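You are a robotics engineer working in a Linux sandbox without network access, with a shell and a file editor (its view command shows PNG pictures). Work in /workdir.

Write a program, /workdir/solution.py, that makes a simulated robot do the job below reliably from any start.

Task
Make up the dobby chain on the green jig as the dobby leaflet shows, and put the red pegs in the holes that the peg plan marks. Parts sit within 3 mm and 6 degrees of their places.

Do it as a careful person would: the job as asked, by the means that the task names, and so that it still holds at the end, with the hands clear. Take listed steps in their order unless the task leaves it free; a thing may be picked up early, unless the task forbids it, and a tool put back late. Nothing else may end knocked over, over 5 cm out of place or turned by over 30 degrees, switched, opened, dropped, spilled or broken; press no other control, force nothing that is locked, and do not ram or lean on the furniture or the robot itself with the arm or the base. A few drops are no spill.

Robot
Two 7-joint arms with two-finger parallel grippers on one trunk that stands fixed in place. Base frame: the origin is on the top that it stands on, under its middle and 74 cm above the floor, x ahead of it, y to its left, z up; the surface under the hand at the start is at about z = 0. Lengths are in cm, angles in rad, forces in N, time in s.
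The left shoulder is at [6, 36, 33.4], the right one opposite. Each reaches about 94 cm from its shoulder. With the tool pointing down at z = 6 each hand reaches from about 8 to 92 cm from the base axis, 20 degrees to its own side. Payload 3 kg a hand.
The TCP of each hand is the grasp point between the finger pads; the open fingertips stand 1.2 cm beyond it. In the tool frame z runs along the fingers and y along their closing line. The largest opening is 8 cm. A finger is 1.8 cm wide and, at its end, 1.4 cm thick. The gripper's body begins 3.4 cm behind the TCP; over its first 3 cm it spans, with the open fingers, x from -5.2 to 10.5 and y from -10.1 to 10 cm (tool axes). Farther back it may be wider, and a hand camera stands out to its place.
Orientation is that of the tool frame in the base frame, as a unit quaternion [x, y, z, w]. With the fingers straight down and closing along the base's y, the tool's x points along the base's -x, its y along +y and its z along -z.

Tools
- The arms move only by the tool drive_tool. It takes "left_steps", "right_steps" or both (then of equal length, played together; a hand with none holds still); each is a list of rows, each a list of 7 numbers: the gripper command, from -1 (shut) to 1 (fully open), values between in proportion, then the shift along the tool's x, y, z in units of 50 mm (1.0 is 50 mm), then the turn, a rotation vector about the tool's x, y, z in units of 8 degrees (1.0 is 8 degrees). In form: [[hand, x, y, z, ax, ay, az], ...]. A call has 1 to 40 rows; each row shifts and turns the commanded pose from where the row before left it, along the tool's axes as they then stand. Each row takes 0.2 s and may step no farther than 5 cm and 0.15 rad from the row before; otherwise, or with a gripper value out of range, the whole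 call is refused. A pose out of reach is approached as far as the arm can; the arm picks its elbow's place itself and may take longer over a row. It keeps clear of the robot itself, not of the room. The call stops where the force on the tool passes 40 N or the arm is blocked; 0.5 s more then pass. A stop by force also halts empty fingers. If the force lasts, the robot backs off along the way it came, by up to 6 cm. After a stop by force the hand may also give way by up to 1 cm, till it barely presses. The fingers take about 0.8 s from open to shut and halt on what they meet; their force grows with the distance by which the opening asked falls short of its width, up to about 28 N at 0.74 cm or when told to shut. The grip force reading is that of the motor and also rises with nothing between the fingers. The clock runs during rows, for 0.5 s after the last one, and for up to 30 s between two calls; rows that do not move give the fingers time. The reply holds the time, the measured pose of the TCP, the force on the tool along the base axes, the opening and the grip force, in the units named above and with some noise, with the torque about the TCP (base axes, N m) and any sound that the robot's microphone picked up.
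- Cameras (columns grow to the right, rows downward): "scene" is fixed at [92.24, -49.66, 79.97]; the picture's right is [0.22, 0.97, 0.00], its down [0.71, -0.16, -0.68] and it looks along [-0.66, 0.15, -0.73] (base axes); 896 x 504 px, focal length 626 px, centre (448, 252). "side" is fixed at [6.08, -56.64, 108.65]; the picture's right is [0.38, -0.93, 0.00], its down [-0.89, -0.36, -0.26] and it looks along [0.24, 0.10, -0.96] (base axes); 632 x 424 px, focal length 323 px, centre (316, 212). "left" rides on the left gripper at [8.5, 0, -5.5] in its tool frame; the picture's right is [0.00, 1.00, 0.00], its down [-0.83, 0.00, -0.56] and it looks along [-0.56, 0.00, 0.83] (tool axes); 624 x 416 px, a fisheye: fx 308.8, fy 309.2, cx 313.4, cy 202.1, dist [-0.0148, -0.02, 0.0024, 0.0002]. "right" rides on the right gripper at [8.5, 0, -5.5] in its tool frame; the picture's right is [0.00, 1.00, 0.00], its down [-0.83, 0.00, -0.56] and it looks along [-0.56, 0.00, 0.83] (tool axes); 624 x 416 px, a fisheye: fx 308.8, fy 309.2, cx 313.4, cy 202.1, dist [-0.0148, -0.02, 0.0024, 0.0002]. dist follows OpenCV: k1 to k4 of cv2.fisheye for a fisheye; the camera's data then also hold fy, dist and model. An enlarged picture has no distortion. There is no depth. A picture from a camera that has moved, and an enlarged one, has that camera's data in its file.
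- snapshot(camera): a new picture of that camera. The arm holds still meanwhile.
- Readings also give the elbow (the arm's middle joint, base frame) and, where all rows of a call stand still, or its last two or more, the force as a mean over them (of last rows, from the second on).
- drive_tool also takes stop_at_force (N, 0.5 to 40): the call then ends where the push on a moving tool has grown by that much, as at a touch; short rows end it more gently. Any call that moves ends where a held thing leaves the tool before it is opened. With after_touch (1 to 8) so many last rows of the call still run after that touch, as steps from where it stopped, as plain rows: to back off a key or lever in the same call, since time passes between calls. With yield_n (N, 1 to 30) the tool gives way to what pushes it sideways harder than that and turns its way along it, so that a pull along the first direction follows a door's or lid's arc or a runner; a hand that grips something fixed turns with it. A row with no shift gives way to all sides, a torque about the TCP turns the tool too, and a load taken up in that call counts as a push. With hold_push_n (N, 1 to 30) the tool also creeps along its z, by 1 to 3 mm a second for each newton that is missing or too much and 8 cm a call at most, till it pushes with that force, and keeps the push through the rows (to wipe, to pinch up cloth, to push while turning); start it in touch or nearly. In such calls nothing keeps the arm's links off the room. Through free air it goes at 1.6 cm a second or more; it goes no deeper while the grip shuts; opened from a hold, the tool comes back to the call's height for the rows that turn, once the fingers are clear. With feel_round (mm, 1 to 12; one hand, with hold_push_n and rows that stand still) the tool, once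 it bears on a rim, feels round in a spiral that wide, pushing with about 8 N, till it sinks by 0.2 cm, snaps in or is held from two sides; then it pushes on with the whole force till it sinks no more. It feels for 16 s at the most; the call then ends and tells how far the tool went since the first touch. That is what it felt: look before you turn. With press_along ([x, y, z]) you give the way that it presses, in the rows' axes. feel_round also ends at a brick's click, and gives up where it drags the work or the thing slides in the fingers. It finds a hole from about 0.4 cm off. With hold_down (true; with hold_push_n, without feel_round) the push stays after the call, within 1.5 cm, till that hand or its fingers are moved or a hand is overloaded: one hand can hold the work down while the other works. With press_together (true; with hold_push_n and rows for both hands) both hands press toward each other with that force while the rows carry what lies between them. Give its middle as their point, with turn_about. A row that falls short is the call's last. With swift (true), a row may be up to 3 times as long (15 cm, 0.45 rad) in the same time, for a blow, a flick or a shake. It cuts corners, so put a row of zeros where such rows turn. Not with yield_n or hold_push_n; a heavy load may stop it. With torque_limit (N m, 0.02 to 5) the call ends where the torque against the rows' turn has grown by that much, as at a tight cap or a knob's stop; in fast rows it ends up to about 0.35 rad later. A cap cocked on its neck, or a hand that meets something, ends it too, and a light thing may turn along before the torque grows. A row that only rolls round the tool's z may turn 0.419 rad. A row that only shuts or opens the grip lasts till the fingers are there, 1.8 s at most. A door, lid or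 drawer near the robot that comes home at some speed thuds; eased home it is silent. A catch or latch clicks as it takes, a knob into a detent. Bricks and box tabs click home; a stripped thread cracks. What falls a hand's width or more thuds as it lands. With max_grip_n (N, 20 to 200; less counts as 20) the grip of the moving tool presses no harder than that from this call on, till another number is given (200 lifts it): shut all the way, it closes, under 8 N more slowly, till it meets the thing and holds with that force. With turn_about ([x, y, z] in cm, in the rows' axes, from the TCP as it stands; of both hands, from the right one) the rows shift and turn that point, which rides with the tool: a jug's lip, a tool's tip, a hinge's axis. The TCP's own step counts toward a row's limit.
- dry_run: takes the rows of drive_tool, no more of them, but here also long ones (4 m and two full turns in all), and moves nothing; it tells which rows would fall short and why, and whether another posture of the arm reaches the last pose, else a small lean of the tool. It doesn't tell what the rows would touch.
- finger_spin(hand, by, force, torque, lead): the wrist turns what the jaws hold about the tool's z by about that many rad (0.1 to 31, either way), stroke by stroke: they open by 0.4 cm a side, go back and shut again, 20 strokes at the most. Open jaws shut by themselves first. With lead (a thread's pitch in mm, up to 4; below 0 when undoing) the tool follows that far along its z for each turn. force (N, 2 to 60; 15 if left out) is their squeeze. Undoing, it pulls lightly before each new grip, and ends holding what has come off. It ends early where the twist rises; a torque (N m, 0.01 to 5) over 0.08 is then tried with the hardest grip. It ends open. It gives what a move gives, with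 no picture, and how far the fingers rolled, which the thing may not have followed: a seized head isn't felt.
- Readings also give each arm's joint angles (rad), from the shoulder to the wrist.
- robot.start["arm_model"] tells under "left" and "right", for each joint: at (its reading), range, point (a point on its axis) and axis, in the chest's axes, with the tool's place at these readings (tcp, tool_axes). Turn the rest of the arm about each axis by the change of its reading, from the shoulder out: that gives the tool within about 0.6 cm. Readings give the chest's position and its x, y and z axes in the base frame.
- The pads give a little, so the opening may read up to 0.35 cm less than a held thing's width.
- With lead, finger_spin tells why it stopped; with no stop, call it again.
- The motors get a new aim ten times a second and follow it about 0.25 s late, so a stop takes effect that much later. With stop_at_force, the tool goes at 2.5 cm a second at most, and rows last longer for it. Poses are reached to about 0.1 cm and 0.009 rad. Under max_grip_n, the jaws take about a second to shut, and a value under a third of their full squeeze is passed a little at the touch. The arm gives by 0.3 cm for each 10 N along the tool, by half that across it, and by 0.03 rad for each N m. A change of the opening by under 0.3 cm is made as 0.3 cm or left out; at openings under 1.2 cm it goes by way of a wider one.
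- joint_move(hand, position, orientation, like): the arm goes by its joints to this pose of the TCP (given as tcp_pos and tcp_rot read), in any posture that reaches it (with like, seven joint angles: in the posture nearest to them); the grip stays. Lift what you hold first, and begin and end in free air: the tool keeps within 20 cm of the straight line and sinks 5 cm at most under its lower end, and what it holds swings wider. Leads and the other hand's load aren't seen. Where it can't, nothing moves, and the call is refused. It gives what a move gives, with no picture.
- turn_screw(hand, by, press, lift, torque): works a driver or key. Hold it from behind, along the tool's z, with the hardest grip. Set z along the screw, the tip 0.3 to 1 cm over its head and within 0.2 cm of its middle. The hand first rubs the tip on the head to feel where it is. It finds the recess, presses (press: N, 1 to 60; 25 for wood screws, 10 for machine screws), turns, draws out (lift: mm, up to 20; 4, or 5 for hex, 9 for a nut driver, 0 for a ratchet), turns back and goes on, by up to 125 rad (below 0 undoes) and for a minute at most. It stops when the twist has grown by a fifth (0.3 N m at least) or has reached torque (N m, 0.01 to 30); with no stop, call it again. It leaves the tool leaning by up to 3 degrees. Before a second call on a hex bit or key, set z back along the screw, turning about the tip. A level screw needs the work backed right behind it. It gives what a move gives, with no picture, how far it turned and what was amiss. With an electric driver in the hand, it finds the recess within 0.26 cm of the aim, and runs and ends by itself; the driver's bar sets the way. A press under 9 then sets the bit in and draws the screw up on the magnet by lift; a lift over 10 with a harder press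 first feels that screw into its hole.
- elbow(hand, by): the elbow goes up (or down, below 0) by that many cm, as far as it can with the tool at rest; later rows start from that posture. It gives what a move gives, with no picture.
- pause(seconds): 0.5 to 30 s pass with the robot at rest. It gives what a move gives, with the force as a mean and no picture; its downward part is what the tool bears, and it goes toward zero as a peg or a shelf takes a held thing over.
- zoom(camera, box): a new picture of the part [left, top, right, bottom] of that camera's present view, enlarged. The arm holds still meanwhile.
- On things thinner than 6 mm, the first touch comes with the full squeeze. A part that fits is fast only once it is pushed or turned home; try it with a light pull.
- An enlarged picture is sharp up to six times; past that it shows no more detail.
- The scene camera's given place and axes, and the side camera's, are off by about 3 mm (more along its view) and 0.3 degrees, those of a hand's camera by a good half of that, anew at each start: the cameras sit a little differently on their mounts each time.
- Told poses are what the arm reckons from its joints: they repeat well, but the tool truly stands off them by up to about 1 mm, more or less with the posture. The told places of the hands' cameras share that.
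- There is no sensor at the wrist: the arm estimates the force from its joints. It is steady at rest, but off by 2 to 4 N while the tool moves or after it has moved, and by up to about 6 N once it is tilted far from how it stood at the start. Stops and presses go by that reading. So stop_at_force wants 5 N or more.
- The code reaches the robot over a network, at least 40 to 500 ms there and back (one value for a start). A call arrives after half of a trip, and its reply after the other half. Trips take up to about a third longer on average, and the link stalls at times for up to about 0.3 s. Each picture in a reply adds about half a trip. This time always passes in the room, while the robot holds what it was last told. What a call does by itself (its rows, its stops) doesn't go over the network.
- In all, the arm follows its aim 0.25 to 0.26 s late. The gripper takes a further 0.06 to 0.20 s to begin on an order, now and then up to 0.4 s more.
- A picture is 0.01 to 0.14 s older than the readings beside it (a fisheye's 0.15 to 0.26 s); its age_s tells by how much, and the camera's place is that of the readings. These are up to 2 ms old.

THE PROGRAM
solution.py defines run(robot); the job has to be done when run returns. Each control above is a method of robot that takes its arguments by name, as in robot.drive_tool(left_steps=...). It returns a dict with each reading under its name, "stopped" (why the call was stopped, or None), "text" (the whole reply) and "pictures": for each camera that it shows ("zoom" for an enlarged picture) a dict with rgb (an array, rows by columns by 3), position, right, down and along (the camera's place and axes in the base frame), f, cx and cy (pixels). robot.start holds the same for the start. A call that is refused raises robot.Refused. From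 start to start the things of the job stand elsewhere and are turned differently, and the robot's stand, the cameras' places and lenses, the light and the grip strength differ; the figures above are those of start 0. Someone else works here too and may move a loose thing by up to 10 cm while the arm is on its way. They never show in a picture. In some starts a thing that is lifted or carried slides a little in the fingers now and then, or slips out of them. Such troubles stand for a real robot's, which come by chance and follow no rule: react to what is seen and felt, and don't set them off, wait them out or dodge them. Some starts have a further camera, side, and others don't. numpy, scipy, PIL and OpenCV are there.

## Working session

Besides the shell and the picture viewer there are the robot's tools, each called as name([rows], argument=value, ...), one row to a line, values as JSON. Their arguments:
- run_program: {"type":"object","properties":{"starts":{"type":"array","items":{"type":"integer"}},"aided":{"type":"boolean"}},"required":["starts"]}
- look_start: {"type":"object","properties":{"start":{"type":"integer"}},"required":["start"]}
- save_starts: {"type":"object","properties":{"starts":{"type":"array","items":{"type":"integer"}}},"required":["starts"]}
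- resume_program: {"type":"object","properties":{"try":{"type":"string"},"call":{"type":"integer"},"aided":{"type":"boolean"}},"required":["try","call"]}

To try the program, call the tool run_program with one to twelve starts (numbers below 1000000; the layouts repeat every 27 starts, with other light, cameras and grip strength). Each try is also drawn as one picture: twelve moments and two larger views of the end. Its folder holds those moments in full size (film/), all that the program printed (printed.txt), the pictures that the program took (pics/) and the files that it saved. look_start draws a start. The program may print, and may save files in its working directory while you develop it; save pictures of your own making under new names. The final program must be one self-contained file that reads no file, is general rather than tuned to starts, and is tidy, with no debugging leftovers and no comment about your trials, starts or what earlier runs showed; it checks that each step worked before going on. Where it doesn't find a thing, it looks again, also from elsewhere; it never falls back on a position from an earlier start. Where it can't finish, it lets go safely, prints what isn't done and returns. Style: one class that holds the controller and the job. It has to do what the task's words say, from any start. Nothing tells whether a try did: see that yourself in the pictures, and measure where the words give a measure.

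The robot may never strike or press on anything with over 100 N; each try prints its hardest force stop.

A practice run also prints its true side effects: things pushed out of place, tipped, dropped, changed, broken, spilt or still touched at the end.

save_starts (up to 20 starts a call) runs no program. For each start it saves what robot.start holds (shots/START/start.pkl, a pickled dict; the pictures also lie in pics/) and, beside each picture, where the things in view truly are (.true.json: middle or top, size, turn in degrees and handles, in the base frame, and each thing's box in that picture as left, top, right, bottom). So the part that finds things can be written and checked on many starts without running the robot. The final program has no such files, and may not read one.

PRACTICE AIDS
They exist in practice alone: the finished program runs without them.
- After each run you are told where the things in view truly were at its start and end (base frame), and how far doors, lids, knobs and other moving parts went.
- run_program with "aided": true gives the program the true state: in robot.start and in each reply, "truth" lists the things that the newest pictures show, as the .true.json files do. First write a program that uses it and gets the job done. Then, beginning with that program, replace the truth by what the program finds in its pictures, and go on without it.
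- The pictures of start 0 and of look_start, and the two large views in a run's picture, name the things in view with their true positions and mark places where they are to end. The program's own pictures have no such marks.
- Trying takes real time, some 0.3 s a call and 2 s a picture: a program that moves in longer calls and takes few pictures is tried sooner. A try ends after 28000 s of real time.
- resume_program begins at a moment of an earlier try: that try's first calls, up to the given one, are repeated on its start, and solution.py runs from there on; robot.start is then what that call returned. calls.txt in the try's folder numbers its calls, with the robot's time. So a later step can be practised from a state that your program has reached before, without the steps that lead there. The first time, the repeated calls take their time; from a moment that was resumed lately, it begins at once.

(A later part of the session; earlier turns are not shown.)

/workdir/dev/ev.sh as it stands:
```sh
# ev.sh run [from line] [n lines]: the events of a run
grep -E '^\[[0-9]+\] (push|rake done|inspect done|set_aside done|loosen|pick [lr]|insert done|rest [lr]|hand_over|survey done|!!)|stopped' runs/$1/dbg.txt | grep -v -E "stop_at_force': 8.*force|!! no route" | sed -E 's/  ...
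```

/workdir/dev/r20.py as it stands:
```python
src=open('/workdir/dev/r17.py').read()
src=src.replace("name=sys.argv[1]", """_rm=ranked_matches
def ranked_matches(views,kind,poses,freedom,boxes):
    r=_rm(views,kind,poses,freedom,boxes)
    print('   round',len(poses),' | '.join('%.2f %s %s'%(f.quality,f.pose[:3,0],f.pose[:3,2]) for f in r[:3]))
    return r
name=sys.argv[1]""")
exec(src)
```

View /workdir/runs/044_start135/film.png

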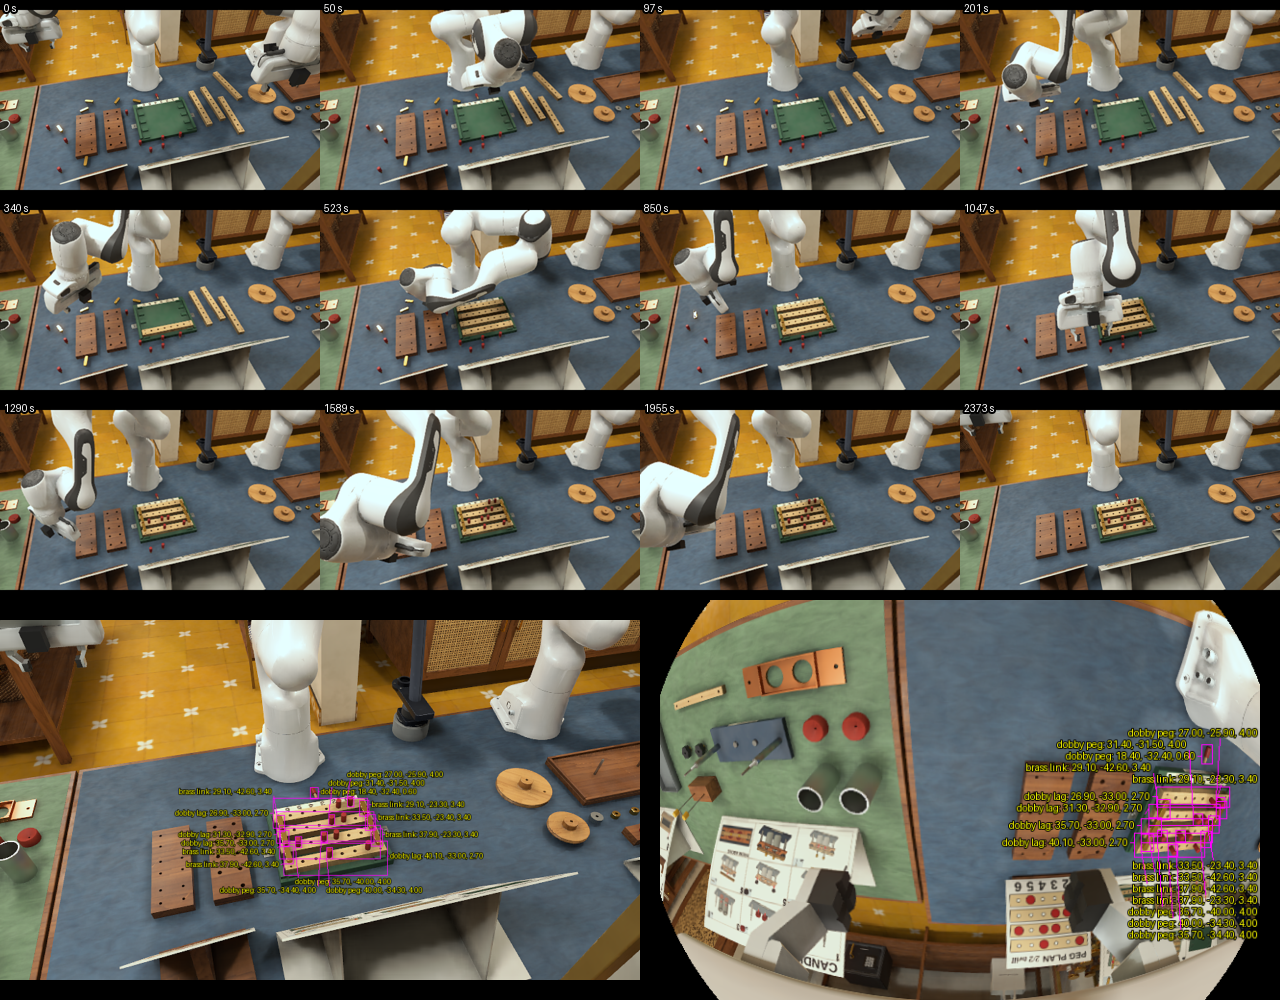

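```bash
cd /workdir && cat src/55_handling.py; sed -n 20,60p dev/d3.py
```

```text
# ---------------------------------------------------------------- holding parts

SLACK = 0.3
HOVER_HEIGHT = 8.6
STAND_OFF = 11.0
DRAW = 4.0
# How far a held part keeps from the axis of an arm's foot.
FOOT_RADIUS = 10.2
# How a lag that serves as a rake is tilted, in degrees, and how far its end reaches past the part's middle.
RAKE_ENDS = ((0, 3), (0, 1.8), (0, 0.9), (6, 2.4), (6, 1.3), (12, 1.3), (12, 0.7), (22, 0.6))
RAKE_GRASPS = [grasp for grasp in GRASPS["lag"] if grasp.pose[2, 2] < -0.9 and abs(grasp.pose[0, 3]) > 5]
# What may follow a pick, the best first: seat the part, pass it to the other hand, or rest it on the table.
WAYS = ("seat", "pass", "rest")
# The most that the hand departs from a listed grasp: a shift to the side, a lift, and roll, twist and pitch.
WRIGGLES = {"seat": (0.3, 0.4, 13, 6, 3), "pass": (0.3, 0.4, 13, 6, 3), "rest": (0.65, 0.4, 15, 25, 7)}


def laden(kind, grasp):
    """The hand with a part in it, as balls in the tool frame."""
    balls = PART_BALLS[kind]
    return np.vstack([COARSE_HAND, np.c_[carry(inverse(grasp.pose), balls[:, :3]), balls[:, 3]]])


def spare_room(tools, opening, boxes):
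    """For each tool pose, the least of the margins to the boxes, to the columns and to too flat a slant."""
    return np.min([clearance(tools, hand_balls(opening), boxes), column_clearance(tools, opening + 1),
                   -5 * (0.5 + tools[:, 2, 2])], 0)


def gaps_and_costs(tools, opening, boxes):
    """For each tool pose, the room at the sides of the hand and a cost."""
    gaps = np.minimum(clearance(shift(z=0.7) @ tools, hand_balls(opening), boxes), 1.0)
    return gaps, 8 * np.maximum(0.7 - gaps, 0) ** 2 + 1.5 * (1 + tools[:, 2, 2])


def placings(kind, grasp, poses, boxes):
    """Options for bringing a held part into one of these poses, each with the number of its pose."""
    tools, opening = (poses[:, None] @ SPINS[kind] @ grasp.pose).reshape(-1, 4, 4), grasp.width + SLACK
    numbers = np.flatnonzero(tools[:, 2, 2] < -0.5)
    numbers = numbers[spare_room(shift(z=0.3) @ tools[numbers], opening, boxes) > 0]
    return [Record(tool=tools[n], number=n // len(SPINS[kind]), grasp=grasp, opening=opening, draw=np.zeros(3),
                   gap=gap, cost=cost)
            for n, gap, cost in zip(numbers, *gaps_and_costs(tools[numbers], opening, boxes))]


def wriggled(grasp, wriggles):
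    """The tool poses in the part's frame that these wriggles make of a grasp."""
    poses = np.tile(np.eye(4), (len(wriggles), 1, 1))
    poses[:, 0, 3], poses[:, 2, 3] = wriggles[:, 0], -wriggles[:, 1]
    poses[:, :3, :3] = Rotation.from_euler("XZY", wriggles[:, 2:] + (0, 0, grasp.pitch), degrees=True).as_matrix()
    return grasp.pads @ poses @ PADS_TO_TOOL


def purchase(grasp, tools):
    """For tool poses in a part's frame: how far inside both pads its faces come, and the opening needed."""
    x, y, z = np.moveaxis(carry(inverse(tools), grasp.faces), -1, 0)
    inside = np.minimum(0.9 - np.abs(x), FINGER_TIP - z)
    depth = np.minimum(np.where(y > 0, inside, -1).max(1), np.where(y < 0, inside, -1).max(1))
    return depth, 2 * np.abs(y * (np.abs(x) < 1.2)).max(1) + SLACK


def takings(kind, grasp, pose, boxes, most):
    """Options for taking a part in a grasp, each with the best wriggle within these limits.

    skew tells how a narrow part or a lag that the hand meets askew rights itself between the pads.
    """
    most = np.multiply(most, (1, 1, 1, 0 if kind == "lag" else 0.6 if grasp.width > 3 else 1, 1))
    spun = pose @ SPINS[kind]
    spun = spun[(spun @ grasp.pose)[:, 2, 2] < -0.4]
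    spun = spun[spare_room(spun @ grasp.pose, grasp.width + SLACK, boxes) > -1.3 * most.any()]
    random, options = np.random.default_rng(0), []
    usual = min(purchase(grasp, grasp.pose[None])[0][0], 0.55)
    for part in spun:
        wriggle = np.zeros(5)
        for size in (1, 0.5, 0.3, 0.15) if most.any() else (0,):
            steps = np.vstack([np.zeros(5), size * most * random.uniform(-1, 1, (30 if size else 0, 5))])
            wriggles = np.clip(wriggle + steps, most * (-1, 0, -1, -1, -1), most)
            relative = wriggled(grasp, wriggles)
            depths, openings = purchase(grasp, relative)
            spare = np.minimum(spare_room(part @ relative, openings, boxes), depths - 0.2)
            gaps, costs = gaps_and_costs(part @ relative, openings, boxes)
            costs += np.abs(wriggles) @ (2, 2, 0.2, 0.12, 0.02) + 10 * np.maximum(usual - depths, 0)
            n = np.argmin(costs + (spare < 0) * (20 - 100 * spare))
            wriggle = wriggles[n]
        if spare[n] >= 0:
            flush = wriggled(grasp, wriggle[None] * (1, 1, grasp.width > 3, grasp.width > 3, 1))[0]
            options.append(Record(tool=part @ relative[n], grasp=grasp, skew=inverse(flush) @ relative[n],
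                                  opening=openings[n], draw=np.zeros(3), gap=gaps[n], cost=costs[n]))
    return options


def clear_poses(kind, rests, jig, boxes):
    """Some poses for a part on clear spots of the table, spread out but near where both arms reach, and their costs."""
    spots = carry(jig, lattice(range(-20, 15, 2), range(-48, 37, 2), (0,)))
    spots = spots[box_distance(spots + Z, boxes) > 2.5]
    poses, costs = [], []
    for rest, yaw in product(rests, (0, 90)):
        tried = np.tile(turn("z", yaw_of(jig) + yaw) @ rest, (len(spots), 1, 1))
        tried[:, :3, 3] += spots
        room = clearance(tried, PART_BALLS[kind], boxes)
        cost = 0.1 * np.linalg.norm(spots - (34, 0, 0), axis=1) + 3 * np.maximum(4 - room, 0)
        order = np.argsort(cost)
        firsts = np.sort(np.unique(spots[order] // 7, axis=0, return_index=True)[1])
        best = [n for n in order[firsts[:7]] if room[n] > 1.5]
        poses, costs = poses + list(tried[best]), costs + list(cost[best])
    return np.reshape(poses, (-1, 4, 4)), costs


def from_column(points):
    """The level way to each point from the nearer of the arms' upright columns."""
    return points[..., :2] - ARM_BASE[:2, 3] * np.where(points[..., 1:2] > 0, (1, -1), 1)


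def leeway(points, boxes):
    """How free a part at these points lies of the arms' columns and of what rises beside it."""
    column = np.linalg.norm(from_column(points), axis=-1)
    walls = [b for b in boxes if b.pose[2, 3] + np.abs(b.pose[2, :3]) @ b.half + b.rounding > points[0, 2]]
    return np.min([column - 12, points[:, 0] - REAR_EDGE - 3, 1.5 * box_distance(points, walls)], 0).clip(max=6)


def spots_on(kind, pose, guided):
    """Spots on a part from which a fingertip drags it along x, each with the part's slide and the length."""
    corners = MODELS[kind][0].corners
    size = np.ptp(corners, axis=0)
    spots = carry(pose, corners.mean(0) + np.outer((-0.3, 0, 0.3), size * (size == size.max())))
    spots[:, 2] = carry(pose, corners)[:, 2].max() - 0.3
    return [(spot, share * X, n * DRAW) for spot in spots for share, n in ((0.5, 1), (0.75, 2), (0.75, 3))
            if guided or n == 1]


def spots_behind(kind, pose, guided):
    """Spots from which a fingertip pushes a part along x, each with the part's slide and the length."""
    along, across, _ = carry(pose, np.linspace(*PART_BALLS[kind][[0, -1], :3], 13)).T
    spots = []
    for side in np.linspace(across.min() - 1.2, across.max() + 1.2, 13):
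        reach = (PART_BALLS[kind][0, 3] + 1.25) ** 2 - (across - side) ** 2
        backs = np.where(reach > 0, along - np.sqrt(np.abs(reach)), np.inf)
        spot = np.array([backs.min(), side, lowest(kind, pose) + 0.25])
        normal = unit(np.array([along[backs.argmin()] - spot[0], across[backs.argmin()] - side, 0]))
        spots.append((spot, normal[0] * unit(normal + X) / (1 + abs(side) / 2), DRAW))
        spots += [(spot, X * (1 - 0.2 * normal[1] ** 2), n * DRAW) for n in (2, 3) if guided and normal[0] > 0.9]
    return spots


def finger_strokes(kind, pose, boxes, on_top):
    """Strokes of a fingertip that bring a part more leeway; they are short unless a wall guides it."""
    walls = [b for b in boxes[1:] if b.half.max() > 5 and box_distance(pose[None, :3, 3], [b])[0] < 2.5]
    guided = {round(yaw_of(b.pose) + side) % 360 for b in walls for side in (0, 90, 180, 270)}
    spots = spots_on if on_top else spots_behind
    for heading in {*range(0, 360, 20), *guided}:
        frame = shift(*pose[:2, 3], lowest(kind, pose)) @ turn("z", heading)
        for spot, slide, length in spots(kind, inverse(frame) @ pose, heading in guided):
            room = leeway(carry(frame, np.outer(np.linspace(0, length, 5), slide) + 0.4 * Z), boxes)
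            if room[1:].min() > room[0] - 0.06 * (length - DRAW) and room[-1] > room[0] + 0.15:
                yield Record(point=carry(frame, [spot])[0], heading=heading, draw=length * frame[:3, 0],
                             cost=2 * (room[0] - room[-1]) + 0.6 * (length - DRAW))


def nudge_options(kind, pose, boxes, on_top):
    """Tool poses that set one fingertip of the open hand behind a part or on it, each with its draw."""
    attitudes, touches, options = [], [], []
    for yaw, pitch, side in product(range(0, 360, 10), (0, -14, -26, 15, 30, 44), (-4.7, 4.7)):
        for x in (0,) if not on_top else (-0.8 * np.sign(pitch),) if pitch else (-0.6, 0, 0.6):
            attitudes.append(turn("z", yaw) @ DOWN @ turn("y", pitch))
            touches.append((x, side, FINGER_TIP if on_top else 0.5))
    tips = spread(8.0, np.zeros((0, 4)), FINGER_BALLS[FINGER_BALLS[:, 2] == FINGER_TIP])
    depths = carry(np.array(attitudes), tips[:, :3])[..., 2].min(1)
    for stroke in sorted(finger_strokes(kind, pose, boxes, on_top), key=lambda stroke: stroke.cost):
        tools, draw = turn("z", stroke.heading) @ attitudes, stroke.draw
        tools[:, :2, 3] = stroke.point[:2] - np.einsum("nij,nj->ni", tools[:, :2, :3], touches)
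        tools[:, 2, 3] = stroke.point[2] - depths
        for balls, share in product((tips, hand_balls(8.0)), np.linspace(0, 1, round(np.linalg.norm(draw) / 2) + 1)):
            if len(tools):
                there = shift(*share * draw) @ tools
                others = boxes if share or on_top else boxes + moved(pose, BODIES[kind])
                tools = tools[(column_clearance(there, 8.0) > 0) & (clearance(there, balls, others) > 0.05)]
        for tool, cost in zip(tools, gaps_and_costs(tools, 8.0, boxes)[1]):
            options.append(Record(tool=tool, grasp=Record(pose=inverse(pose) @ tool, penalty=0.0), opening=8.0,
                                  draw=draw, cost=stroke.cost + cost - 0.5 * abs(unit(draw) @ tool[:3, 1])))
        if len(options) > 150:
            break
    return options


def rake_strokes(kind, pose, boxes, others):
    """Poses from which the end of a lag sweeps a part on the table to more leeway, with draws and costs.

    The lag keeps clear of the boxes, and had better not sweep the others along.
    """
    spine, radius = carry(pose, PART_BALLS[kind][:, :3]), PART_BALLS[kind][0, 3]
    edges = balls_at(lattice(np.linspace(-10.8, 10.8, 19), (-1.3, 0, 1.3), (-0.9, 0.9)), 0.0)
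    steps, strokes = np.arange(13), []
    for heading, slant in product(range(0, 360, 10), (0, -20, 20)):
        frame, face = (shift(*pose[:2, 3]) @ turn("z", yaw) for yaw in (heading, heading + slant))
        room = np.minimum(*(leeway(carry(way, np.outer(steps, X) + 0.4 * Z), boxes) for way in (frame, face)))
        gains = (room - room[0] - 0.15 * steps) * (np.minimum.accumulate(room) > room[0] - 0.3)
        lengths = {length for length in (gains.argmax(), gains[:7].argmax()) if gains[length] > 0.5}
        for length, side, (tilt, overlap) in product(lengths, (90, -90), RAKE_ENDS):
            draw = (length + 0.5) * frame[:3, 0]
            back = carry(inverse(face), spine)[:, 0].min() - radius - 0.5
            lag = (face @ shift(back - LAG_HALF[1], 0, 0.3) @ turn("z", side) @ shift(-overlap) @ turn("y", -tilt)
                   @ shift(*LAG_HALF * (1, 0, 1)))
            path = between(lag, shift(*draw) @ lag, 6)
            if np.linalg.norm(from_column(carry(path, edges[:, :3])), axis=-1).min() < FOOT_RADIUS:
                continue
            spare = clearance(path, edges, others)
            if spare[0] > 0.3 and clearance(path, edges, boxes).min() > 0.25:
                cost = abs(slant) / 20 + tilt / 20 - overlap - 1.5 * gains[length] + 4 * (spare.min() < 0.3)
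                strokes.append(Record(pose=lag, draw=draw, cost=cost))
    return sorted(strokes, key=lambda stroke: stroke.cost)[:300]


def reach_cost(hand, tool):
    """A guess at how hard a tool pose is for an arm."""
    outward = tool[:2, 3] - (MIRROR[hand] @ ARM_BASE)[:2, 3]
    wrist = np.linalg.norm(outward - 20 * tool[:2, 2])
    return 0.08 * (max(36 - wrist, 0) + max(wrist - 64, 0)) + 0.3 * (1 + unit(outward) @ tool[:2, 0])


def second_grasps(kind, held, grasp):
    """Tool poses in the part's frame at which another hand can take a held part in this grasp."""
    tools = SPINS[kind] @ grasp.pose
    tools = tools[tools[:, :3, 2] @ held.pose[:3, 2] < 0.6]
    if not len(tools):
        return tools
    relative = inverse(held.pose) @ tools
    balls = np.vstack([hand_balls(grasp.width + 1.2), finger_balls(grasp.width)])
    boxes = hand_boxes(held.width + 1.0) + hand_boxes(held.width)[:4]
    gaps = np.min([clearance(path, balls, boxes) for back in (0, 2.5, 6)
                   for path in (relative @ shift(z=-back), shift(z=back) @ relative)], 0)
    return tools[[n for n in np.argsort(-gaps)[:2] if gaps[n] > 0.15]]


def meeting_poses(giver, held, taken, spots):
    """Poses of a part in the air for a hand-over, those that suit both arms best first."""
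    poses = np.tile(np.eye(4), (600, 1, 1))
    poses[:, :3, :3] = Rotation.random(600, random_state=0).as_matrix()
    merit = 0
    for hand, grasp in ((giver, held), (OTHER[giver], taken)):
        tools = MIRROR[hand] @ poses @ grasp
        merit = merit + tools[:, :3, 2] @ (0.1, 0.8, -0.6) + 0.15 * tools[:, 2, 0]
    return [shift(*spot) @ poses[n] for first in (0, 8, 16) for spot in spots
            for n in np.argsort(-merit)[first:first + 8]]


def restore(name,n):
    d=[s for s in runlog(name).states if s['n']<=n][-1]; c=DobbyChain(Record(start=d['reading'])); vars(c).update(d); return c
def draw(v,pose,model,im=None,col=(0,255,255),sc=1,boxes=()):
    if im is None: im=cv2.resize(v.rgb,None,fx=sc,fy=sc,interpolation=cv2.INTER_CUBIC)
    P,N,O=outline(v,pose,model,boxes)
    for a,b in (project(v,P)+.5)*sc-.5: cv2.circle(im,(int(round(a*8)),int(round(b*8))),8,col,-1,cv2.LINE_AA,3)
    return im
def model_of(n): return LAG_TOP if n=='top' else PADS if n=='pads' else MODELS[n]
def crop(im,c,r):
    im=cv2.copyMakeBorder(im,r,r,r,r,cv2.BORDER_CONSTANT); x,y=np.clip(np.round(c).astype(int),0,np.array(im.shape[1::-1])-2*r); return im[y:y+2*r,x:x+2*r]
```

```bash
cd /workdir && dev/lg.sh 044_start135 148 162 | head -50; python3 dev/r20.py 044_start135 159 939 1074; cat dev/r15.py | head -30; sed -n 1,110p src/20_robot.py
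```

```text
[148] inspect done 1.6s [ 48.04 -75.93 1.8 ] z[0. 0. 1.] yaw0.0 sure | err [-0.06 0.07 0. ] tyaw -118.0 ttilt 0
[148] inspect peg [ 18.24 -32.67 0.6 ] z[-1. -0.06 0. ] yaw-176.7
[149] joint right 0 [ 24.43 -30.4 12.16] w 8.0 F [ 3.5 -2.6 1.6] t 263.4 
[152] joint right 0 [ 25.12 -29.7 11.57] w 8.0 F [ 2.4 -2. 1.2] t 266.8 
[155] joint right 0 [ 28.2 -38.64 13.76] w 8.0 F [4.8 0.5 2.5] t 270.5 
[156] joint right 0 [ 27.36 -40.37 12.61] w 8.0 F [ 3.6 -1.8 2.6] t 272.8 
[157] joint right 0 [ 25.16 -35.54 11.57] w 8.0 F [ 3.6 -1.8 3.2] t 274.2 
[159] inspect done 1.8s [ 18.43 -32.42 0.97] z[-1. -0.07 0. ] yaw-176.2 sure | err [ 0.03 -0.02 0.37] tyaw 94.0 ttilt 90
[159] survey done 71.8s 
 lag [19.23 3.84 0.9 ] z[0. 0. 1.] yaw10.5 
 lag [37.47 -3.22 0.9 ] z[0. 0. 1.] yaw-0.1 
 lag [ 30.33 -15.19 0.9 ] z[0. 0. 1.] yaw3.0 
 lag [28.88 -8.37 0.9 ] z[0. 0. 1.] yaw3.4 
 link [ 14.83 -64.64 1.1 ] z[0. 0. 1.] yaw70.5 
 link [ 20.06 -42.77 1.1 ] z[0. 0. 1.] yaw56.9 
 link [ 17.64 -51.69 1.1 ] z[0. 0. 1.] yaw142.4 
 link [ 19.82 -66.94 1.1 ] z[0. 0. 1.] yaw110.4 
 link [ 28.28 -77.17 1.1 ] z[0. 0. 1.] yaw28.0 
 link [ 46.5 -66.62 1.1 ] z[0. 0. 1.] yaw169.7 
 peg [ 48.04 -75.93 1.8 ] z[0. 0. 1.] yaw0.0 
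 peg [ 35.27 -74.42 1.8 ] z[0. 0. 1.] yaw0.0 
 peg [ 47.17 -37.07 1.8 ] z[0. 0. 1.] yaw0.0 
 peg [ 47.72 -42.13 1.8 ] z[0. 0. 1.] yaw0.0 
 peg [ 43.45 -36.24 1.8 ] z[0. 0. 1.] yaw0.0 
 peg [ 43.57 -45.52 1.8 ] z[0. 0. 1.] yaw0.0 
 peg [ 43.57 -28.79 1.8 ] z[0. 0. 1.] yaw0.0 
 peg [ 26.58 -81.99 1.8 ] z[0. 0. 1.] yaw0.0 
 peg [ 26.21 -48.57 1.8 ] z[0. 0. 1.] yaw0.0 
 peg [ 18.43 -32.42 0.97] z[-1. -0.07 0. ] yaw-176.2 
[159] next_pick lag
[159] next_pick done 1.1s [19.23 3.84 0.9 ] z[0. 0. 1.] yaw10.5 right w2.6 pitch15 gap1.00 tool [19.31 3.85 2.39] z[-0.25 -0.05 -0.97] yaw-169.5
[159] pick right w2.6 pitch15 gap1.00 tool [19.31 3.85 2.39] z[-0.25 -0.05 -0.97] yaw-169.5
[160] joint right 0 [ 41.89 -68.13 32.24] w 8.0 F [-3. 3.2 2.6] t 288.0 
[161] joint right 0 [ 48.21 -26.85 20.45] w 8.0 F [ 0.6 -0.8 2.7] t 290.6 
[162] joint right 0 [21.23 -1.24 11.66] w 8.0 F [ 0.5 -2.3 1.8] t 293.1 
   round 5 0.64 [-0. -0. -1.] [-1.   -0.07  0.  ] | 0.63 [-0.07  1.    0.  ] [-1.   -0.07  0.  ] | 0.42 [ 0.  0. -1.] [1.   0.07 0.  ]
   round 13 0.64 [-0.07  1.    0.05] [-1.   -0.07  0.01] | 0.64 [-0.  0. -1.] [-1.   -0.07  0.  ] | 0.64 [-0.07  1.    0.01] [-1.   -0.07  0.  ]
159 3 from [ 18.24 -32.67   0.6 ] -> [ 18.43 -32.42   0.97] x [-0. -0. -1.] z [-1.   -0.07  0.  ] True True truth ([18.4, -32.4, 0.6], 90) 1.9s
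      0.64 [ 18.43 -32.42   0.97] [-0. -0. -1.] [-1.   -0.07  0.  ]
      0.63 [ 18.43 -32.42   0.97] [-0.07  1.    0.  ] [-1.   -0.07  0.  ]
      0.42 [ 17.11 -32.51   0.97] [ 0.  0. -1.] [1.   0.07 0.  ]
   round 4 0.64 [ 0.07 -1.    0.  ] [-1.   -0.07  0.  ] | 0.64 [-0. -0. -1.] [-1.   -0.07  0.  ] | 0.42 [ 0.  0. -1.] [1.   0.06 0.  ]
   round 12 0.64 [ 0.07 -1.   -0.  ] [-1.   -0.07  0.01] | 0.64 [ 0.07 -0.99  0.09] [-1.   -0.07  0.  ] | 0.64 [-0.01 -0.   -1.  ] [-1.   -0.07  0.01]
939 3 from [ 18.22 -32.63   1.  ] -> [ 18.38 -32.47   0.6 ] x [-0. -0. -1.] z [-1.   -0.07  0.  ] True True truth ([18.4, -32.4, 0.6], 90) 1.7s
      0.64 [ 18.38 -32.47   0.8 ] [ 0.07 -1.    0.  ] [-1.   -0.07  0.  ]
      0.64 [ 18.37 -32.47   0.78] [-0. -0. -1.] [-1.   -0.07  0.  ]
      0.42 [ 17.04 -32.56   0.78] [ 0.  0. -1.] [1.   0.06 0.  ]
   round 5 0.63 [ 0.07 -1.    0.  ] [-1.   -0.07  0.  ] | 0.63 [-0. -0. -1.] [-1.   -0.07  0.  ] | 0.42 [ 0.  0. -1.] [1.   0.06 0.  ]
   round 13 0.64 [ 0.  0. -1.] [-1.   -0.07 -0.  ] | 0.64 [ 0.   -0.09 -1.  ] [-1.   -0.07  0.  ] | 0.63 [-0.01  0.07 -1.  ] [-1.   -0.06  0.01]
1074 3 from [ 18.25 -32.69   0.6 ] -> [ 18.42 -32.43   0.98] x [ 0.07 -1.    0.  ] z [-1.   -0.07  0.  ] True True truth ([18.4, -32.4, 0.6], 90) 1.8s
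      0.63 [ 18.42 -32.43   0.98] [ 0.07 -1.    0.  ] [-1.   -0.07  0.  ]
      0.63 [ 18.42 -32.43   0.98] [-0. -0. -1.] [-1.   -0.07  0.  ]
      0.42 [ 17.1  -32.52   0.98] [ 0.  0. -1.] [1.   0.06 0.  ]
exec(open('/workdir/dev/d3.py').read())
name=sys.argv[1]; L=runlog(name); T=[]
for n in map(int,sys.argv[2:]):
    n=max(k for k in L.views if k<=n); im=view(name,n).rgb[...,::-1]; s=400/max(im.shape[:2]); im=cv2.resize(im,None,fx=s,fy=s,interpolation=cv2.INTER_AREA)
    t=np.zeros((400,400,3),np.uint8); t[:im.shape[0],:im.shape[1]]=im[:400,:400]; cv2.putText(t,str(n),(4,18),0,0.6,(0,255,255),2); T.append(t)
T+=[0*T[0]]*(-len(T)%3)
cv2.imwrite('/workdir/dev/v.png',np.vstack([np.hstack(T[i:i+3]) for i in range(0,len(T),3)]))
# ---------------------------------------------------------------- the robot

HANDS = ("right", "left")
OTHER = {"right": "left", "left": "right"}
MIRROR = {"right": np.eye(4), "left": np.diag([1.0, -1, 1, 1])}
DOWN = np.diag([-1.0, 1, -1, 1])
ARM_BASE = shift(6, -36, 0.1)
# Modified Denavit-Hartenberg rows (a, d, alpha) of the right arm; the left is its mirror image.
DH = ((0, 33.3, 0), (0, 0, -90), (0, 31.6, 90), (8.25, 0, 90), (-8.25, 38.4, -90), (0, 0, 90),
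      (8.8, 0, 90))
JOINT_FRAMES = [turn("x", alpha) @ shift(a, 0, d) for a, d, alpha in DH]
JOINT_SIGN = np.array([1, 1, 1, -1, 1, -1, 1.0])
JOINT_ZERO = np.array([0, 0, 0, 0, 0, np.pi, 0])
JOINT_RANGE = np.array([[-2.862, -1.727, -2.862, 0.105, -2.862, -0.575, -3.647],
                        [2.862, 1.727, 2.862, 3.036, 2.862, 3.124, 2.076]])
FLANGE_TO_TOOL = shift(z=20.7) @ turn("z", 180)
PARKED = np.array([-1.5, -0.4, 0, 2.4, 0, 1.1, -1.5])
CAMERA_TILT = 34.2
CAMERA_MOUNT = shift(8.5, 0, -5.5) @ turn("y", -CAMERA_TILT) @ turn("z", 90)
FINGER_TIP = 1.2
PADS_TO_TOOL = shift(z=0.9 - FINGER_TIP)

# The arm's links as balls: link, centre in that link's frame, radius.
ARM_BALLS = np.array([
    (0, 0, 0, 3, 7.3), (0, 0, 0, 9, 6.2), (0, -6, 0, 4, 8.0), (0, -12, 0, 3, 7.0),
    (1, 0, 0, -17, 5.7), (1, 0, -1, -12, 5.7), (1, 0, -4, -6, 5.3), (1, 0, -7.5, 0, 5.7),
    (1, 0, -3, 0, 5.7), (2, 0, 0, 3, 5.7), (2, 0, 0, 7.5, 5.7), (2, 0, -6, 4, 5.3),
    (2, 0, -12, 1, 5.7), (2, 0, -17, 0, 5.7), (3, 0, 0, -10, 5.7), (3, 2, 1, -6, 5.5),
    (3, 8.25, 6, 0, 5.5), (3, 8.25, 2, 0, 5.5), (3, 5, 4, -3, 5.3), (4, 0, 0, 2, 5.5),
    (4, 0, 0, 6, 5.5), (4, -4, 3, 4, 5.3), (4, -8.25, 9.5, 0, 5.7), (4, -7, 6, 1, 5.5),
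    (5, 0, 0, -22, 5.7), (5, 0, 3, -18, 5.0), (5, 0, 7, -14, 3.8), (5, 0, 8.5, -10, 3.5),
    (5, 0, 9, -6, 3.8), (5, 0, 8, 0, 5.0), (5, 0, 5, 0, 5.0), (6, 0, 0, 1, 4.8),
    (6, 4.5, 0, 1, 5.0), (6, 8.8, 4, 0, 5.2), (6, 8.8, -1, 0, 4.6)])
ARM_LINK, ARM_RADIUS = ARM_BALLS[:, 0].astype(int), ARM_BALLS[:, 4]
SHOULDER = (ARM_LINK == 1) & (ARM_BALLS[:, 3] > -10)
# The gripper's body, wrist and camera in the tool frame.
PALM_BALLS = np.vstack([
    balls_at(lattice((-1, 1), np.linspace(-9.2, 9.2, 15), (-4.4,)), 1.05),
    balls_at(lattice((0,), np.linspace(-8.2, 8.2, 9), (-6.5, -9.5)), 2.25),
    balls_at(lattice((-4.4,), (-0.8, 0.8), (-5.3, -7.5)), 1.0),
    [(0, 0, -13, 4.6), (0, 0, -17, 4.6), (0, 6, -13.5, 3.2), (0, -6, -13.5, 3.2),
     (9.3, 0, -6.6, 2.4), (6.3, 0, -8, 1.3), (3.5, 0, -9.3, 1.6)]])
# Points all over one finger, which thickens toward its root.
FINGER_BALLS = np.array([
    (x, depth * np.interp(z, (-3.4, -2.4, -1.3, -0.6), (2.65, 2.3, 1.6, 1.45)), z, 0)
    for x, depth, z in lattice((-0.9, -0.3, 0.3, 0.9), (0, 0.5, 1), np.linspace(FINGER_TIP, -3.4, 8))])
# The whole hand in few balls, for long moves.
COARSE_HAND = np.vstack([
    balls_at(lattice((0,), (-7.5, -2.5, 2.5, 7.5), (-6.3, -11.5)), 3.7),
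    balls_at(lattice((0,), (-4.5, 0, 4.5), (-1.0,)), 2.6),
    [(0, 0, -16, 4.8), (9.3, 0, -6.6, 2.4), (5, 0, -8.6, 2.0), (-3.8, 0, -6.4, 2.6)]])
# The table, the camera mast between the arms and the arms' own feet.
FIXTURES = [
    block((-60, 130), (-200, 200), (-30, 0)),
    *(box(turn("z", yaw), (5.2, 2.2, 5.5)) for yaw in range(0, 180, 45)),
    block((-3, 3), (-3, 3), (0, 9)), block((-10, 7.5), (-3, 3), (8.8, 12)),
    box(shift(-6.6, 0, 40) @ turn("y", -12.4), (2.6, 2.6, 34), 2.0),
    block((-22, -4), (-10, 10), (60, 80)),
    block((-10, 4.5), (26.3, 45.7), (-1, 2.5)), block((-10, 4.5), (-45.7, -26.3), (-1, 2.5)),
    block((-12, 13.3), (28.7, 43.3), (-8, 12), 7.2), block((-12, 13.3), (-43.3, -28.7), (-8, 12), 7.2)]
REAR_EDGE = -4.0
# Long moves keep over the things on the table and away from the furniture round it.
AIRWAY = [block((-60, 130), (-200, 200), (-30, 6)), block((-90, -26), (-200, 200), (0, 150)),
          block((73, 130), (-200, 200), (0, 150))]


def card_zone(first, last):
    """The space at the back of the table, between two values of y, where cards may lean."""
    return box(shift(45, (first + last) / 2) @ turn("y", 22) @ shift(15, 0, 15), (15, (last - first) / 2, 18))


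def neighbours(y):
    """The space that other work may take up on both sides of a jig at this y."""
    return [card_zone(-200, y - 58), card_zone(y + 52, 200),
            block((-12, 75), (-200, y - 66), (0, 18)), block((-12, 75), (y + 62, 200), (0, 18))]


def spread(opening, fixed, moving):
    """The balls of a hand, given on one side and with the fingers shut, at an opening or at each of several."""
    balls = np.vstack([fixed, moving, moving * (1, -1, 1, 1)])
    sides = np.repeat((0, 0.5, -0.5), (len(fixed), len(moving), len(moving)))
    return balls + np.multiply.outer(opening, np.outer(sides, (0, 1, 0, 0)))


def finger_balls(opening):
    return spread(opening, np.zeros((0, 4)), FINGER_BALLS)


def hand_balls(opening):
    return spread(opening, PALM_BALLS + (0, 0, 0, 0.3), FINGER_BALLS)


def hand_boxes(opening):
    """A hand as boxes in its tool frame, the fingers first."""
    fingers = [block((-0.9, 0.9), sorted((side * opening / 2, side * (opening / 2 + thick))), span)
               for side in (-1, 1) for thick, span in ((1.55, (-1.2, FINGER_TIP)), (2.7, (-3.4, -1.2)))]
    return fingers + [block((-2.2, 2.2), (-10.3, 10.3), (-12, -3.4)), block((-5.4, 0), (-1.8, 1.8), (-8.5, -4.3)),
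                      block((2, 11.7), (-2.4, 2.4), (-11, -4.2), 1.5), block((-4.6, 4.6), (-9, 9), (-22, -10), 3)]


def about_z(angles):
    poses = np.tile(np.eye(4), (len(angles), 1, 1))
    poses[:, 0, 0] = poses[:, 1, 1] = np.cos(angles)
    poses[:, 1, 0] = np.sin(angles)
    poses[:, 0, 1] = -poses[:, 1, 0]
    return poses


def link_frames(hand, postures):
    """Frames of links 0 to 7 and of the tool, for each row of joint readings."""
```

```bash
cd /workdir && bash dev/ev.sh 043_start135 1 24 170; bash dev/ev.sh 044_start2063 1 12 170; for s in 2067 2058; do echo == $s; bash dev/ev.sh 044_start$s 1 400 170 | grep -B3 -A1 '!! pick'; done | cut -c1-150 | head -70
```

```text
[90] inspect done [14.83 -64.65 1.1] z[0. 0. 1.] yaw70.5 sure | err [-0.07 0.05 0.] tyaw -19.0 ttilt 0
[99] inspect done [20.06 -42.77 1.1] z[0. 0. 1.] yaw57.0 sure | err [-0.04 0.03 0.] tyaw -33.0 ttilt 0
[108] inspect done [19.85 -66.94 1.1] z[0. 0. 1.] yaw110.2 sure | err [-0.05 0.06 0.] tyaw -160.0 ttilt 0
[120] inspect done [17.65 -51.71 1.1] z[0. 0. 1.] yaw142.5 sure | err [-0.05 0.09 0.] tyaw 53.0 ttilt 0
[129] inspect done [46.51 -66.64 1.1] z[0. 0. 1.] yaw169.6 sure | err [-0.09 0.06 0.] tyaw 80.0 ttilt 0
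[138] inspect done [28.31 -77.19 1.1] z[0. 0. 1.] yaw28.1 sure | err [0.01 0.01 0.] tyaw 118.0 ttilt 0
[148] inspect done [48.04 -75.94 1.8] z[0. 0. 1.] yaw0.0 sure | err [-0.06 0.06 0.] tyaw -118.0 ttilt 0
[158] inspect done [18.46 -32.44 1.05] z[-1. -0.07 0.] yaw-176.2 sure | err [0.06 -0.04 0.45] tyaw 94.0 ttilt 90
[158] survey done 
[158] pick right w2.6 pitch15 gap1.00 tool [19.31 3.84 2.39] z[-0.25 -0.05 -0.97] yaw-169.5
[183] drive right 4 {'feel_round': 4} [40.04 -33. 4.18] w 2.55 F [0.3 -1.7 -0.3] t 334.2 stopped in row 4 (right hand): it sank and bears again, or is held from two sides
[189] insert done True
[189] pick left w2.6 pitch0 gap1.00 tool [30.34 -15.19 2.2] z[0. 0. -1.] yaw-177.0
[215] drive left 4 {'feel_round': 4} [31.28 -32.98 3.88] w 2.52 F [-0.1 -1.6 0.5] t 391.0 stopped in row 4 (left hand): it sank and bears again, or is held from two sides
[221] insert done True
[221] pick left w2.6 pitch0 gap0.95 tool [28.89 -8.37 2.2] z[0. 0. -1.] yaw-176.6
[244] drive left 4 {'feel_round': 4} [26.84 -32.95 3.91] w 2.52 F [-0.5 1.6 3.2] t 439.8 stopped in row 4 (left hand): it sank and bears again, or is held from two sides;
[250] insert done True
[250] pick left w2.6 pitch0 gap1.00 tool [37.48 -3.23 2.2] z[0. 0. -1.] yaw179.9
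[273] drive left 4 {'feel_round': 4} [35.61 -32.96 4.01] w 2.52 F [1.2 0.1 2.3] t 489.0 stopped in row 4 (left hand): it sank and bears again, or is held from two sides; 
[279] insert done True
[279] pick right w1.15 pitch30 gap1.00 tool [17.77 -51.8 2.97] z[-0.4 0.3 -0.87] yaw142.5
[313] insert done True
[313] pick right w4.0 pitch44 gap0.42 tool [20.24 -42.87 3.11] z[-0.58 0.33 -0.74] yaw151.0
[81] inspect done [14.55 -80.14 1.1] z[0. 0. 1.] yaw12.1 sure | err [0.05 0.06 0.] tyaw 102.0 ttilt 0
[90] inspect done [36.84 -90.8 1.1] z[0. 0. 1.] yaw-5.7 sure | err [0.04 0.1 0.] tyaw -95.0 ttilt 0
[99] inspect done [23.83 -57.09 1.1] z[0. 0. 1.] yaw169.6 sure | err [0.03 0.11 0.] tyaw -100.0 ttilt 0
[108] inspect done [12.28 -71.37 1.1] z[0. 0. 1.] yaw73.7 sure | err [0.08 0.13 0.] tyaw 164.0 ttilt 0
[117] inspect done [45.15 -52.45 0.59] z[0.96 -0.28 0.] yaw73.7 sure | err [0.05 0.15 -0.01] tyaw -36.0 ttilt 90
[126] inspect done [20. -55.97 1.1] z[0. 0. -1.] yaw172.2 sure | err [0.1 0.13 0.] tyaw -97.0 ttilt 180
[141] inspect done [18.81 -31.82 0.6] z[-1. 0.06 0.] yaw176.4 sure | err [0.01 0.08 0.] tyaw 87.0 ttilt 90
[150] inspect done [44.13 -47.9 1.8] z[0. 0. 1.] yaw0.0 sure 
[159] inspect done [16.72 -59.79 1.8] z[0. 0. 1.] yaw0.0 sure | err [0.02 0.11 0.] tyaw -165.0 ttilt 0
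[168] inspect done [35.86 -70.5 1.8] z[0. 0. 1.] yaw0.0 sure | err [0.06 0.1 0.] tyaw 171.0 ttilt 0
[177] inspect done [15.08 -49.53 1.8] z[0. 0. 1.] yaw0.0 sure | err [0.08 0.07 0.] tyaw 158.0 ttilt 0
[177] survey done 
== 2067
[228] pick left w2.6 pitch15 gap1.00 tool [38.59 44.91 2.39] z[-0.26 -0.04 -0.97] yaw-171.6
[259] insert done True
[259] pick left w1.15 pitch15 gap1.00 tool [8.67 -8.28 2.87] z[-0.01 0.26 -0.97] yaw-87.7
[263] !! pick a link is no longer where it was seen
[319] inspect done [8.66 -8.19 1.1] z[0. 0. 1.] yaw92.3 sure | err [-0.04 0.01 0.] tyaw 2.0 ttilt 0
--
[349] pick left w1.15 pitch0 gap1.00 tool [16.15 -5.54 2.68] z[0. 0. -1.] yaw-6.8
[377] insert done True
[377] pick left w1.15 pitch0 gap1.00 tool [30.04 -37.2 2.68] z[0. 0. -1.] yaw134.5
[382] !! pick a link is no longer where it was seen
[438] inspect done [30.08 -37.21 1.1] z[0. 0. 1.] yaw134.7 sure | err [-0.02 -0.01 0.] tyaw -136.0 ttilt 0
--
[475] inspect done [35.32 -32.8 1.04] z[-0.66 -0.64 -0.39] yaw-45.8 sure | err [0.02 0.1 0.44] tyaw -160.0 ttilt 90
[475] survey done 
[475] pick right w1.15 pitch0 gap1.00 tool [50.89 -20.61 2.68] z[0. 0. -1.] yaw133.5
[484] !! pick a link is no longer where it was seen
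[539] inspect done [50.88 -20.64 1.1] z[0. 0. 1.] yaw133.6 UNSURE | err [-0.12 -0.04 0.] tyaw -137.0 ttilt 0
--
[606] pick left w1.15 pitch0 gap1.00 tool [30.08 -37.21 2.68] z[0. 0. -1.] yaw-45.3
[636] insert done True
[636] pick right w1.15 pitch0 gap0.28 tool [50.88 -20.62 2.84] z[-0. -0.01 -1.] yaw-47.6
[643] !! pick a link is no longer where it was seen
[694] inspect done [50.91 -20.64 1.1] z[0. 0. 1.] yaw133.6 UNSURE | err [-0.09 -0.04 0.] tyaw -137.0 ttilt 0
--
[712] survey done 
[712] loosen link [50.88 -20.65 1.1] z[0. 0. 1.] yaw133.4
[712] pick left w1.15 pitch0 gap0.15 tool [50.91 -20.64 2.68] z[0. 0. -1.] yaw133.6
[715] !! pick a link is no longer where it was seen
[715] !! set_aside a link is no longer where it was seen
== 2058
[398] pick right w1.15 pitch0 gap0.49 tool [40.92 -33.32 2.68] z[0. 0. -1.] yaw177.9
[428] insert done True
[428] pick left w4.0 pitch90 gap0.16 tool [39.31 -7.85 1.42] z[0.05 0.02 -1.] yaw111.0
[436] !! pick a link is no longer where it was seen
[491] inspect done [39.27 -7.7 0.59] z[0.4 -0.92 0.] yaw23.7 sure | err [-0.03 0. -0.01] tyaw -52.0 ttilt 90
--
[527] inspect done [17.46 -1.03 1.8] z[0. 0. 1.] yaw0.0 sure | err [-0.04 0.07 0.] tyaw -114.0 ttilt 0
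[527] set_aside done True
[527] pick right w4.0 pitch90 gap0.17 tool [39.29 -7.78 1.41] z[0.05 0.02 -1.] yaw110.5
[533] !! pick a link is no longer where it was seen
[563] !! refused joint_move it found no way there; nothing moved [1.19 0.56 -0.34 0.91 1.18 1.39 1.12] [0.33 0.23 0.08 1.97 0.21 1.5 0.33]
```

```bash
cd /workdir && for n in 263 382 484 643 715; do dev/lg.sh 044_start2067 $n $n | grep fit; done; for n in 436 533; do dev/lg.sh 044_start2058 $n $n | grep fit; done; python3 dev/r15.py 044_start2067 263 382 484 643 715 539; cp dev/v.png dev/v2.png; python3 dev/r15.py 044_start2058 436 533 491; python3 -c "
import cv2,numpy as np
cv2.imwrite('/workdir/dev/v.png',np.vstack([cv2.imread('/workdir/dev/v2.png'),cv2.imread('/workdir/dev/v.png')]))"; cat src/30_camera.py
```

```text
[263] fit link q0.42 n91 moved [-0.07 -0.04 0. ] [0. 0. 0.69] | err [-0.1 -0.05 0. ] tyaw 2.0 ttilt 0
[382] fit link q0.45 n87 moved [ 0.11 -0.09 0. ] [ 0. 0. -0.2] | err [ 0.05 -0.09 0. ] tyaw -136.0 ttilt 0
[484] fit link q0.36 n88 moved [0.13 0.11 0. ] [ 0. 0. -0.11] | err [0.02 0.1 0. ] tyaw -137.0 ttilt 0
[643] fit link q0.56 n90 moved [ 0.11 -0.02 0. ] [ 0. 0. -0.2] | err [-0.02 -0.04 0. ] tyaw -137.0 ttilt 0
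[715] fit link q0.47 n84 moved [0.05 0.03 0. ] [0. 0. 0.25] | err [-0.04 -0.01 0. ] tyaw -137.0 ttilt 0
[436] fit link q0.34 n161 moved [ 0.11 -0.05 0. ] [0. 0. 0.13] | err [ 0.08 -0.07 -0.01] tyaw -52.0 ttilt 90
[533] fit link q0.36 n161 moved [ 0.09 -0.05 0. ] [-0. 0. 0.38] | err [ 0.06 -0.05 -0.01] tyaw -52.0 ttilt 90
# ---------------------------------------------------------------- cameras

def make_view(picture):
    left, _, right = np.linalg.svd([picture["right"], picture["down"], picture["along"]])
    return Record(rgb=picture.get("rgb"), origin=np.array(picture["position"], float), axes=left @ right,
                  focal=np.array([picture["f"], picture.get("fy", picture["f"])], float),
                  centre=np.array([picture["cx"], picture["cy"]], float),
                  fisheye=picture["dist"] if picture.get("model") == "fisheye" else None)


def bend(view, angle):
    return 1 + sum(k * angle ** (2 * n + 2) for n, k in enumerate(view.fisheye))


def project(view, points):
    """Pixels of points; those behind the camera fall far outside the picture."""
    local = (points - view.origin) @ view.axes.T
    if view.fisheye is None:
        flat = local[..., :2] / np.maximum(local[..., 2:], 1e-3)
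    else:
        off_axis = np.hypot(local[..., :1], local[..., 1:2]) + 1e-9
        angle = np.arctan2(off_axis, local[..., 2:])
        flat = local[..., :2] / off_axis * angle * bend(view, np.minimum(angle, 1.3))
    return flat * view.focal + view.centre


def hidden(origin, points, boxes=(), balls=()):
    """Which points lie behind a box or a ball, seen from the origin."""
    way = points - origin
    length = np.linalg.norm(way, axis=-1)
    blocked = np.zeros(length.shape, bool)
    for b in boxes:
        start = (origin - b.pose[:3, 3]) @ b.pose[:3, :3]
        step = way @ b.pose[:3, :3] + 1e-9
        half = b.half + b.rounding
        first, second = (-half - start) / step, (half - start) / step
        enter, leave = np.minimum(first, second).max(-1), np.maximum(first, second).min(-1)
        blocked |= (enter < leave) & (leave > 0) & (enter < 1 - 0.15 / length)
    for *centre, radius in balls:
        share = np.clip(way @ (centre - origin) / length ** 2, 0, 1)
        blocked |= np.linalg.norm(origin + share[..., None] * way - centre, axis=-1) < radius
    return blocked


def camera_poses(point, distance, leans, sides, heading):
    """Tool poses from which the hand's camera looks at a point, the easiest first.

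    The camera leans away from the plumb line by one of leans, toward one of the bearings in sides.
    The less the hand is turned from the heading, the easier a pose counts.
    """
    poses = []
    for lean, side, yaw in product(leans, sides, range(-150, 181, 30)):
        if lean or side == sides[0]:
            attitude = turn("z", side) @ turn("y", lean) @ turn("z", heading + yaw - side) @ DOWN
            camera = shift(*point) @ attitude @ turn("z", 90) @ shift(z=-distance)
            tool = camera @ inverse(CAMERA_MOUNT)
            poses.append((lean + 0.15 * abs(yaw) + 20 * tool[2, 2], tool))
    return [tool for _, tool in sorted(poses, key=lambda entry: entry[0])]


def hand_blocks(tool, opening):
    """The parts of a hand that hide things from its own camera."""
    inner = opening / 2 - 0.05
    fingers = [block((-0.95, 1.1), sorted((side * inner, side * (inner + thick))), span)
               for side in (-1, 1) for thick, span in ((1.7, (-0.6, 1.25)), (2.8, (-3.4, -0.6)))]
    return moved(tool, fingers + [block((-2.2, 2.2), (-11, 11), (-12, -3.3))])


def in_picture(view, pixels, border=3):
    height, width = view.rgb.shape[:2]
    inside = np.all((pixels > border) & (pixels < (width - 1 - border, height - 1 - border)), -1)
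    if view.fisheye is not None:
        inside &= np.linalg.norm(pixels - view.centre, axis=-1) < 0.48 * width
    return inside


def visible(view, points, boxes=()):
    seen = in_picture(view, project(view, points))
    seen[seen] = ~hidden(view.origin, points[seen], [*view.blocks, *boxes], view.balls)
    return seen


def sample(image, pixels):
    pixels = np.clip(pixels, -1e4, 1e4).astype(np.float32)
    return cv2.remap(image, pixels[..., 0], pixels[..., 1], cv2.INTER_LINEAR,
                     borderMode=cv2.BORDER_REPLICATE)


def ramp(value, low, high):
    return np.clip((value - low) / (high - low), 0, 1)


def hues(rgb):
    """Log ratios red to green and green to blue, and the log of green."""
    logs = np.log(cv2.GaussianBlur(rgb.astype(np.float32), (0, 0), 0.8) + 8)
    return logs[..., 0] - logs[..., 1], logs[..., 1] - logs[..., 2], logs[..., 1]


def table_hue(rgb):
    """The hue and brightness of the blue table top, which tell a camera's colour cast and exposure."""
    red, yellow, light = hues(rgb)
    bluish = (yellow < np.percentile(yellow, 25)) & (red < 0.1) & (light > 3.5) & (rgb[..., 2] < 250)
    return np.median(red[bluish]), np.median(yellow[bluish]), np.median(light[bluish])


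def colour_maps(rgb, cast):
    """How much each pixel looks like each material, from 0 to 1."""
    red, yellow, light = hues(rgb)
    red, yellow = red - cast[0], yellow - cast[1]
    lead = yellow - red
    wood = ramp(red, 0.08, 0.16) * ramp(yellow, 0.28, 0.36) * ramp(lead, 0.0, 0.07) * ramp(lead, 0.36, 0.27)
    # Where the whole picture is overexposed, wood and paper burn out; otherwise only glints on brass do.
    burnt = ramp(cast[2], 4.85, 5.1) * ramp(light, 5.45, 5.53)
    wood = np.maximum(wood, burnt * ramp(red, 0.04, 0.1) * ramp(lead, 0.36, 0.27))
    glare = ramp(light, 5.3, 5.42) * ramp(red, 0.04, 0.1) * (1 - wood)
    return {
        "red": ramp(lead, -0.2, -0.5),
        "brass": np.maximum(ramp(lead, 0.22, 0.36) * ramp(red, 0.03, 0.12), glare),
        "wood": wood,
        "brown": ramp(lead, 0.07, 0.01) * ramp(lead, -0.35, -0.2) * ramp(yellow, 0.18, 0.28),
        "green": ramp(yellow, 0.12, 0.22) * ramp(red, 0.1, 0.02),
        "pale": (ramp(yellow, 0.04, 0.1) * ramp(red, 0.0, 0.06) * ramp(light, 4.7, 4.95)
                 * np.maximum(ramp(lead, -0.1, 0), burnt)),
        "warm": ramp(red + yellow, 0.05, 0.3),
        "dark": ramp(light, 5.4, 3.2)}
```

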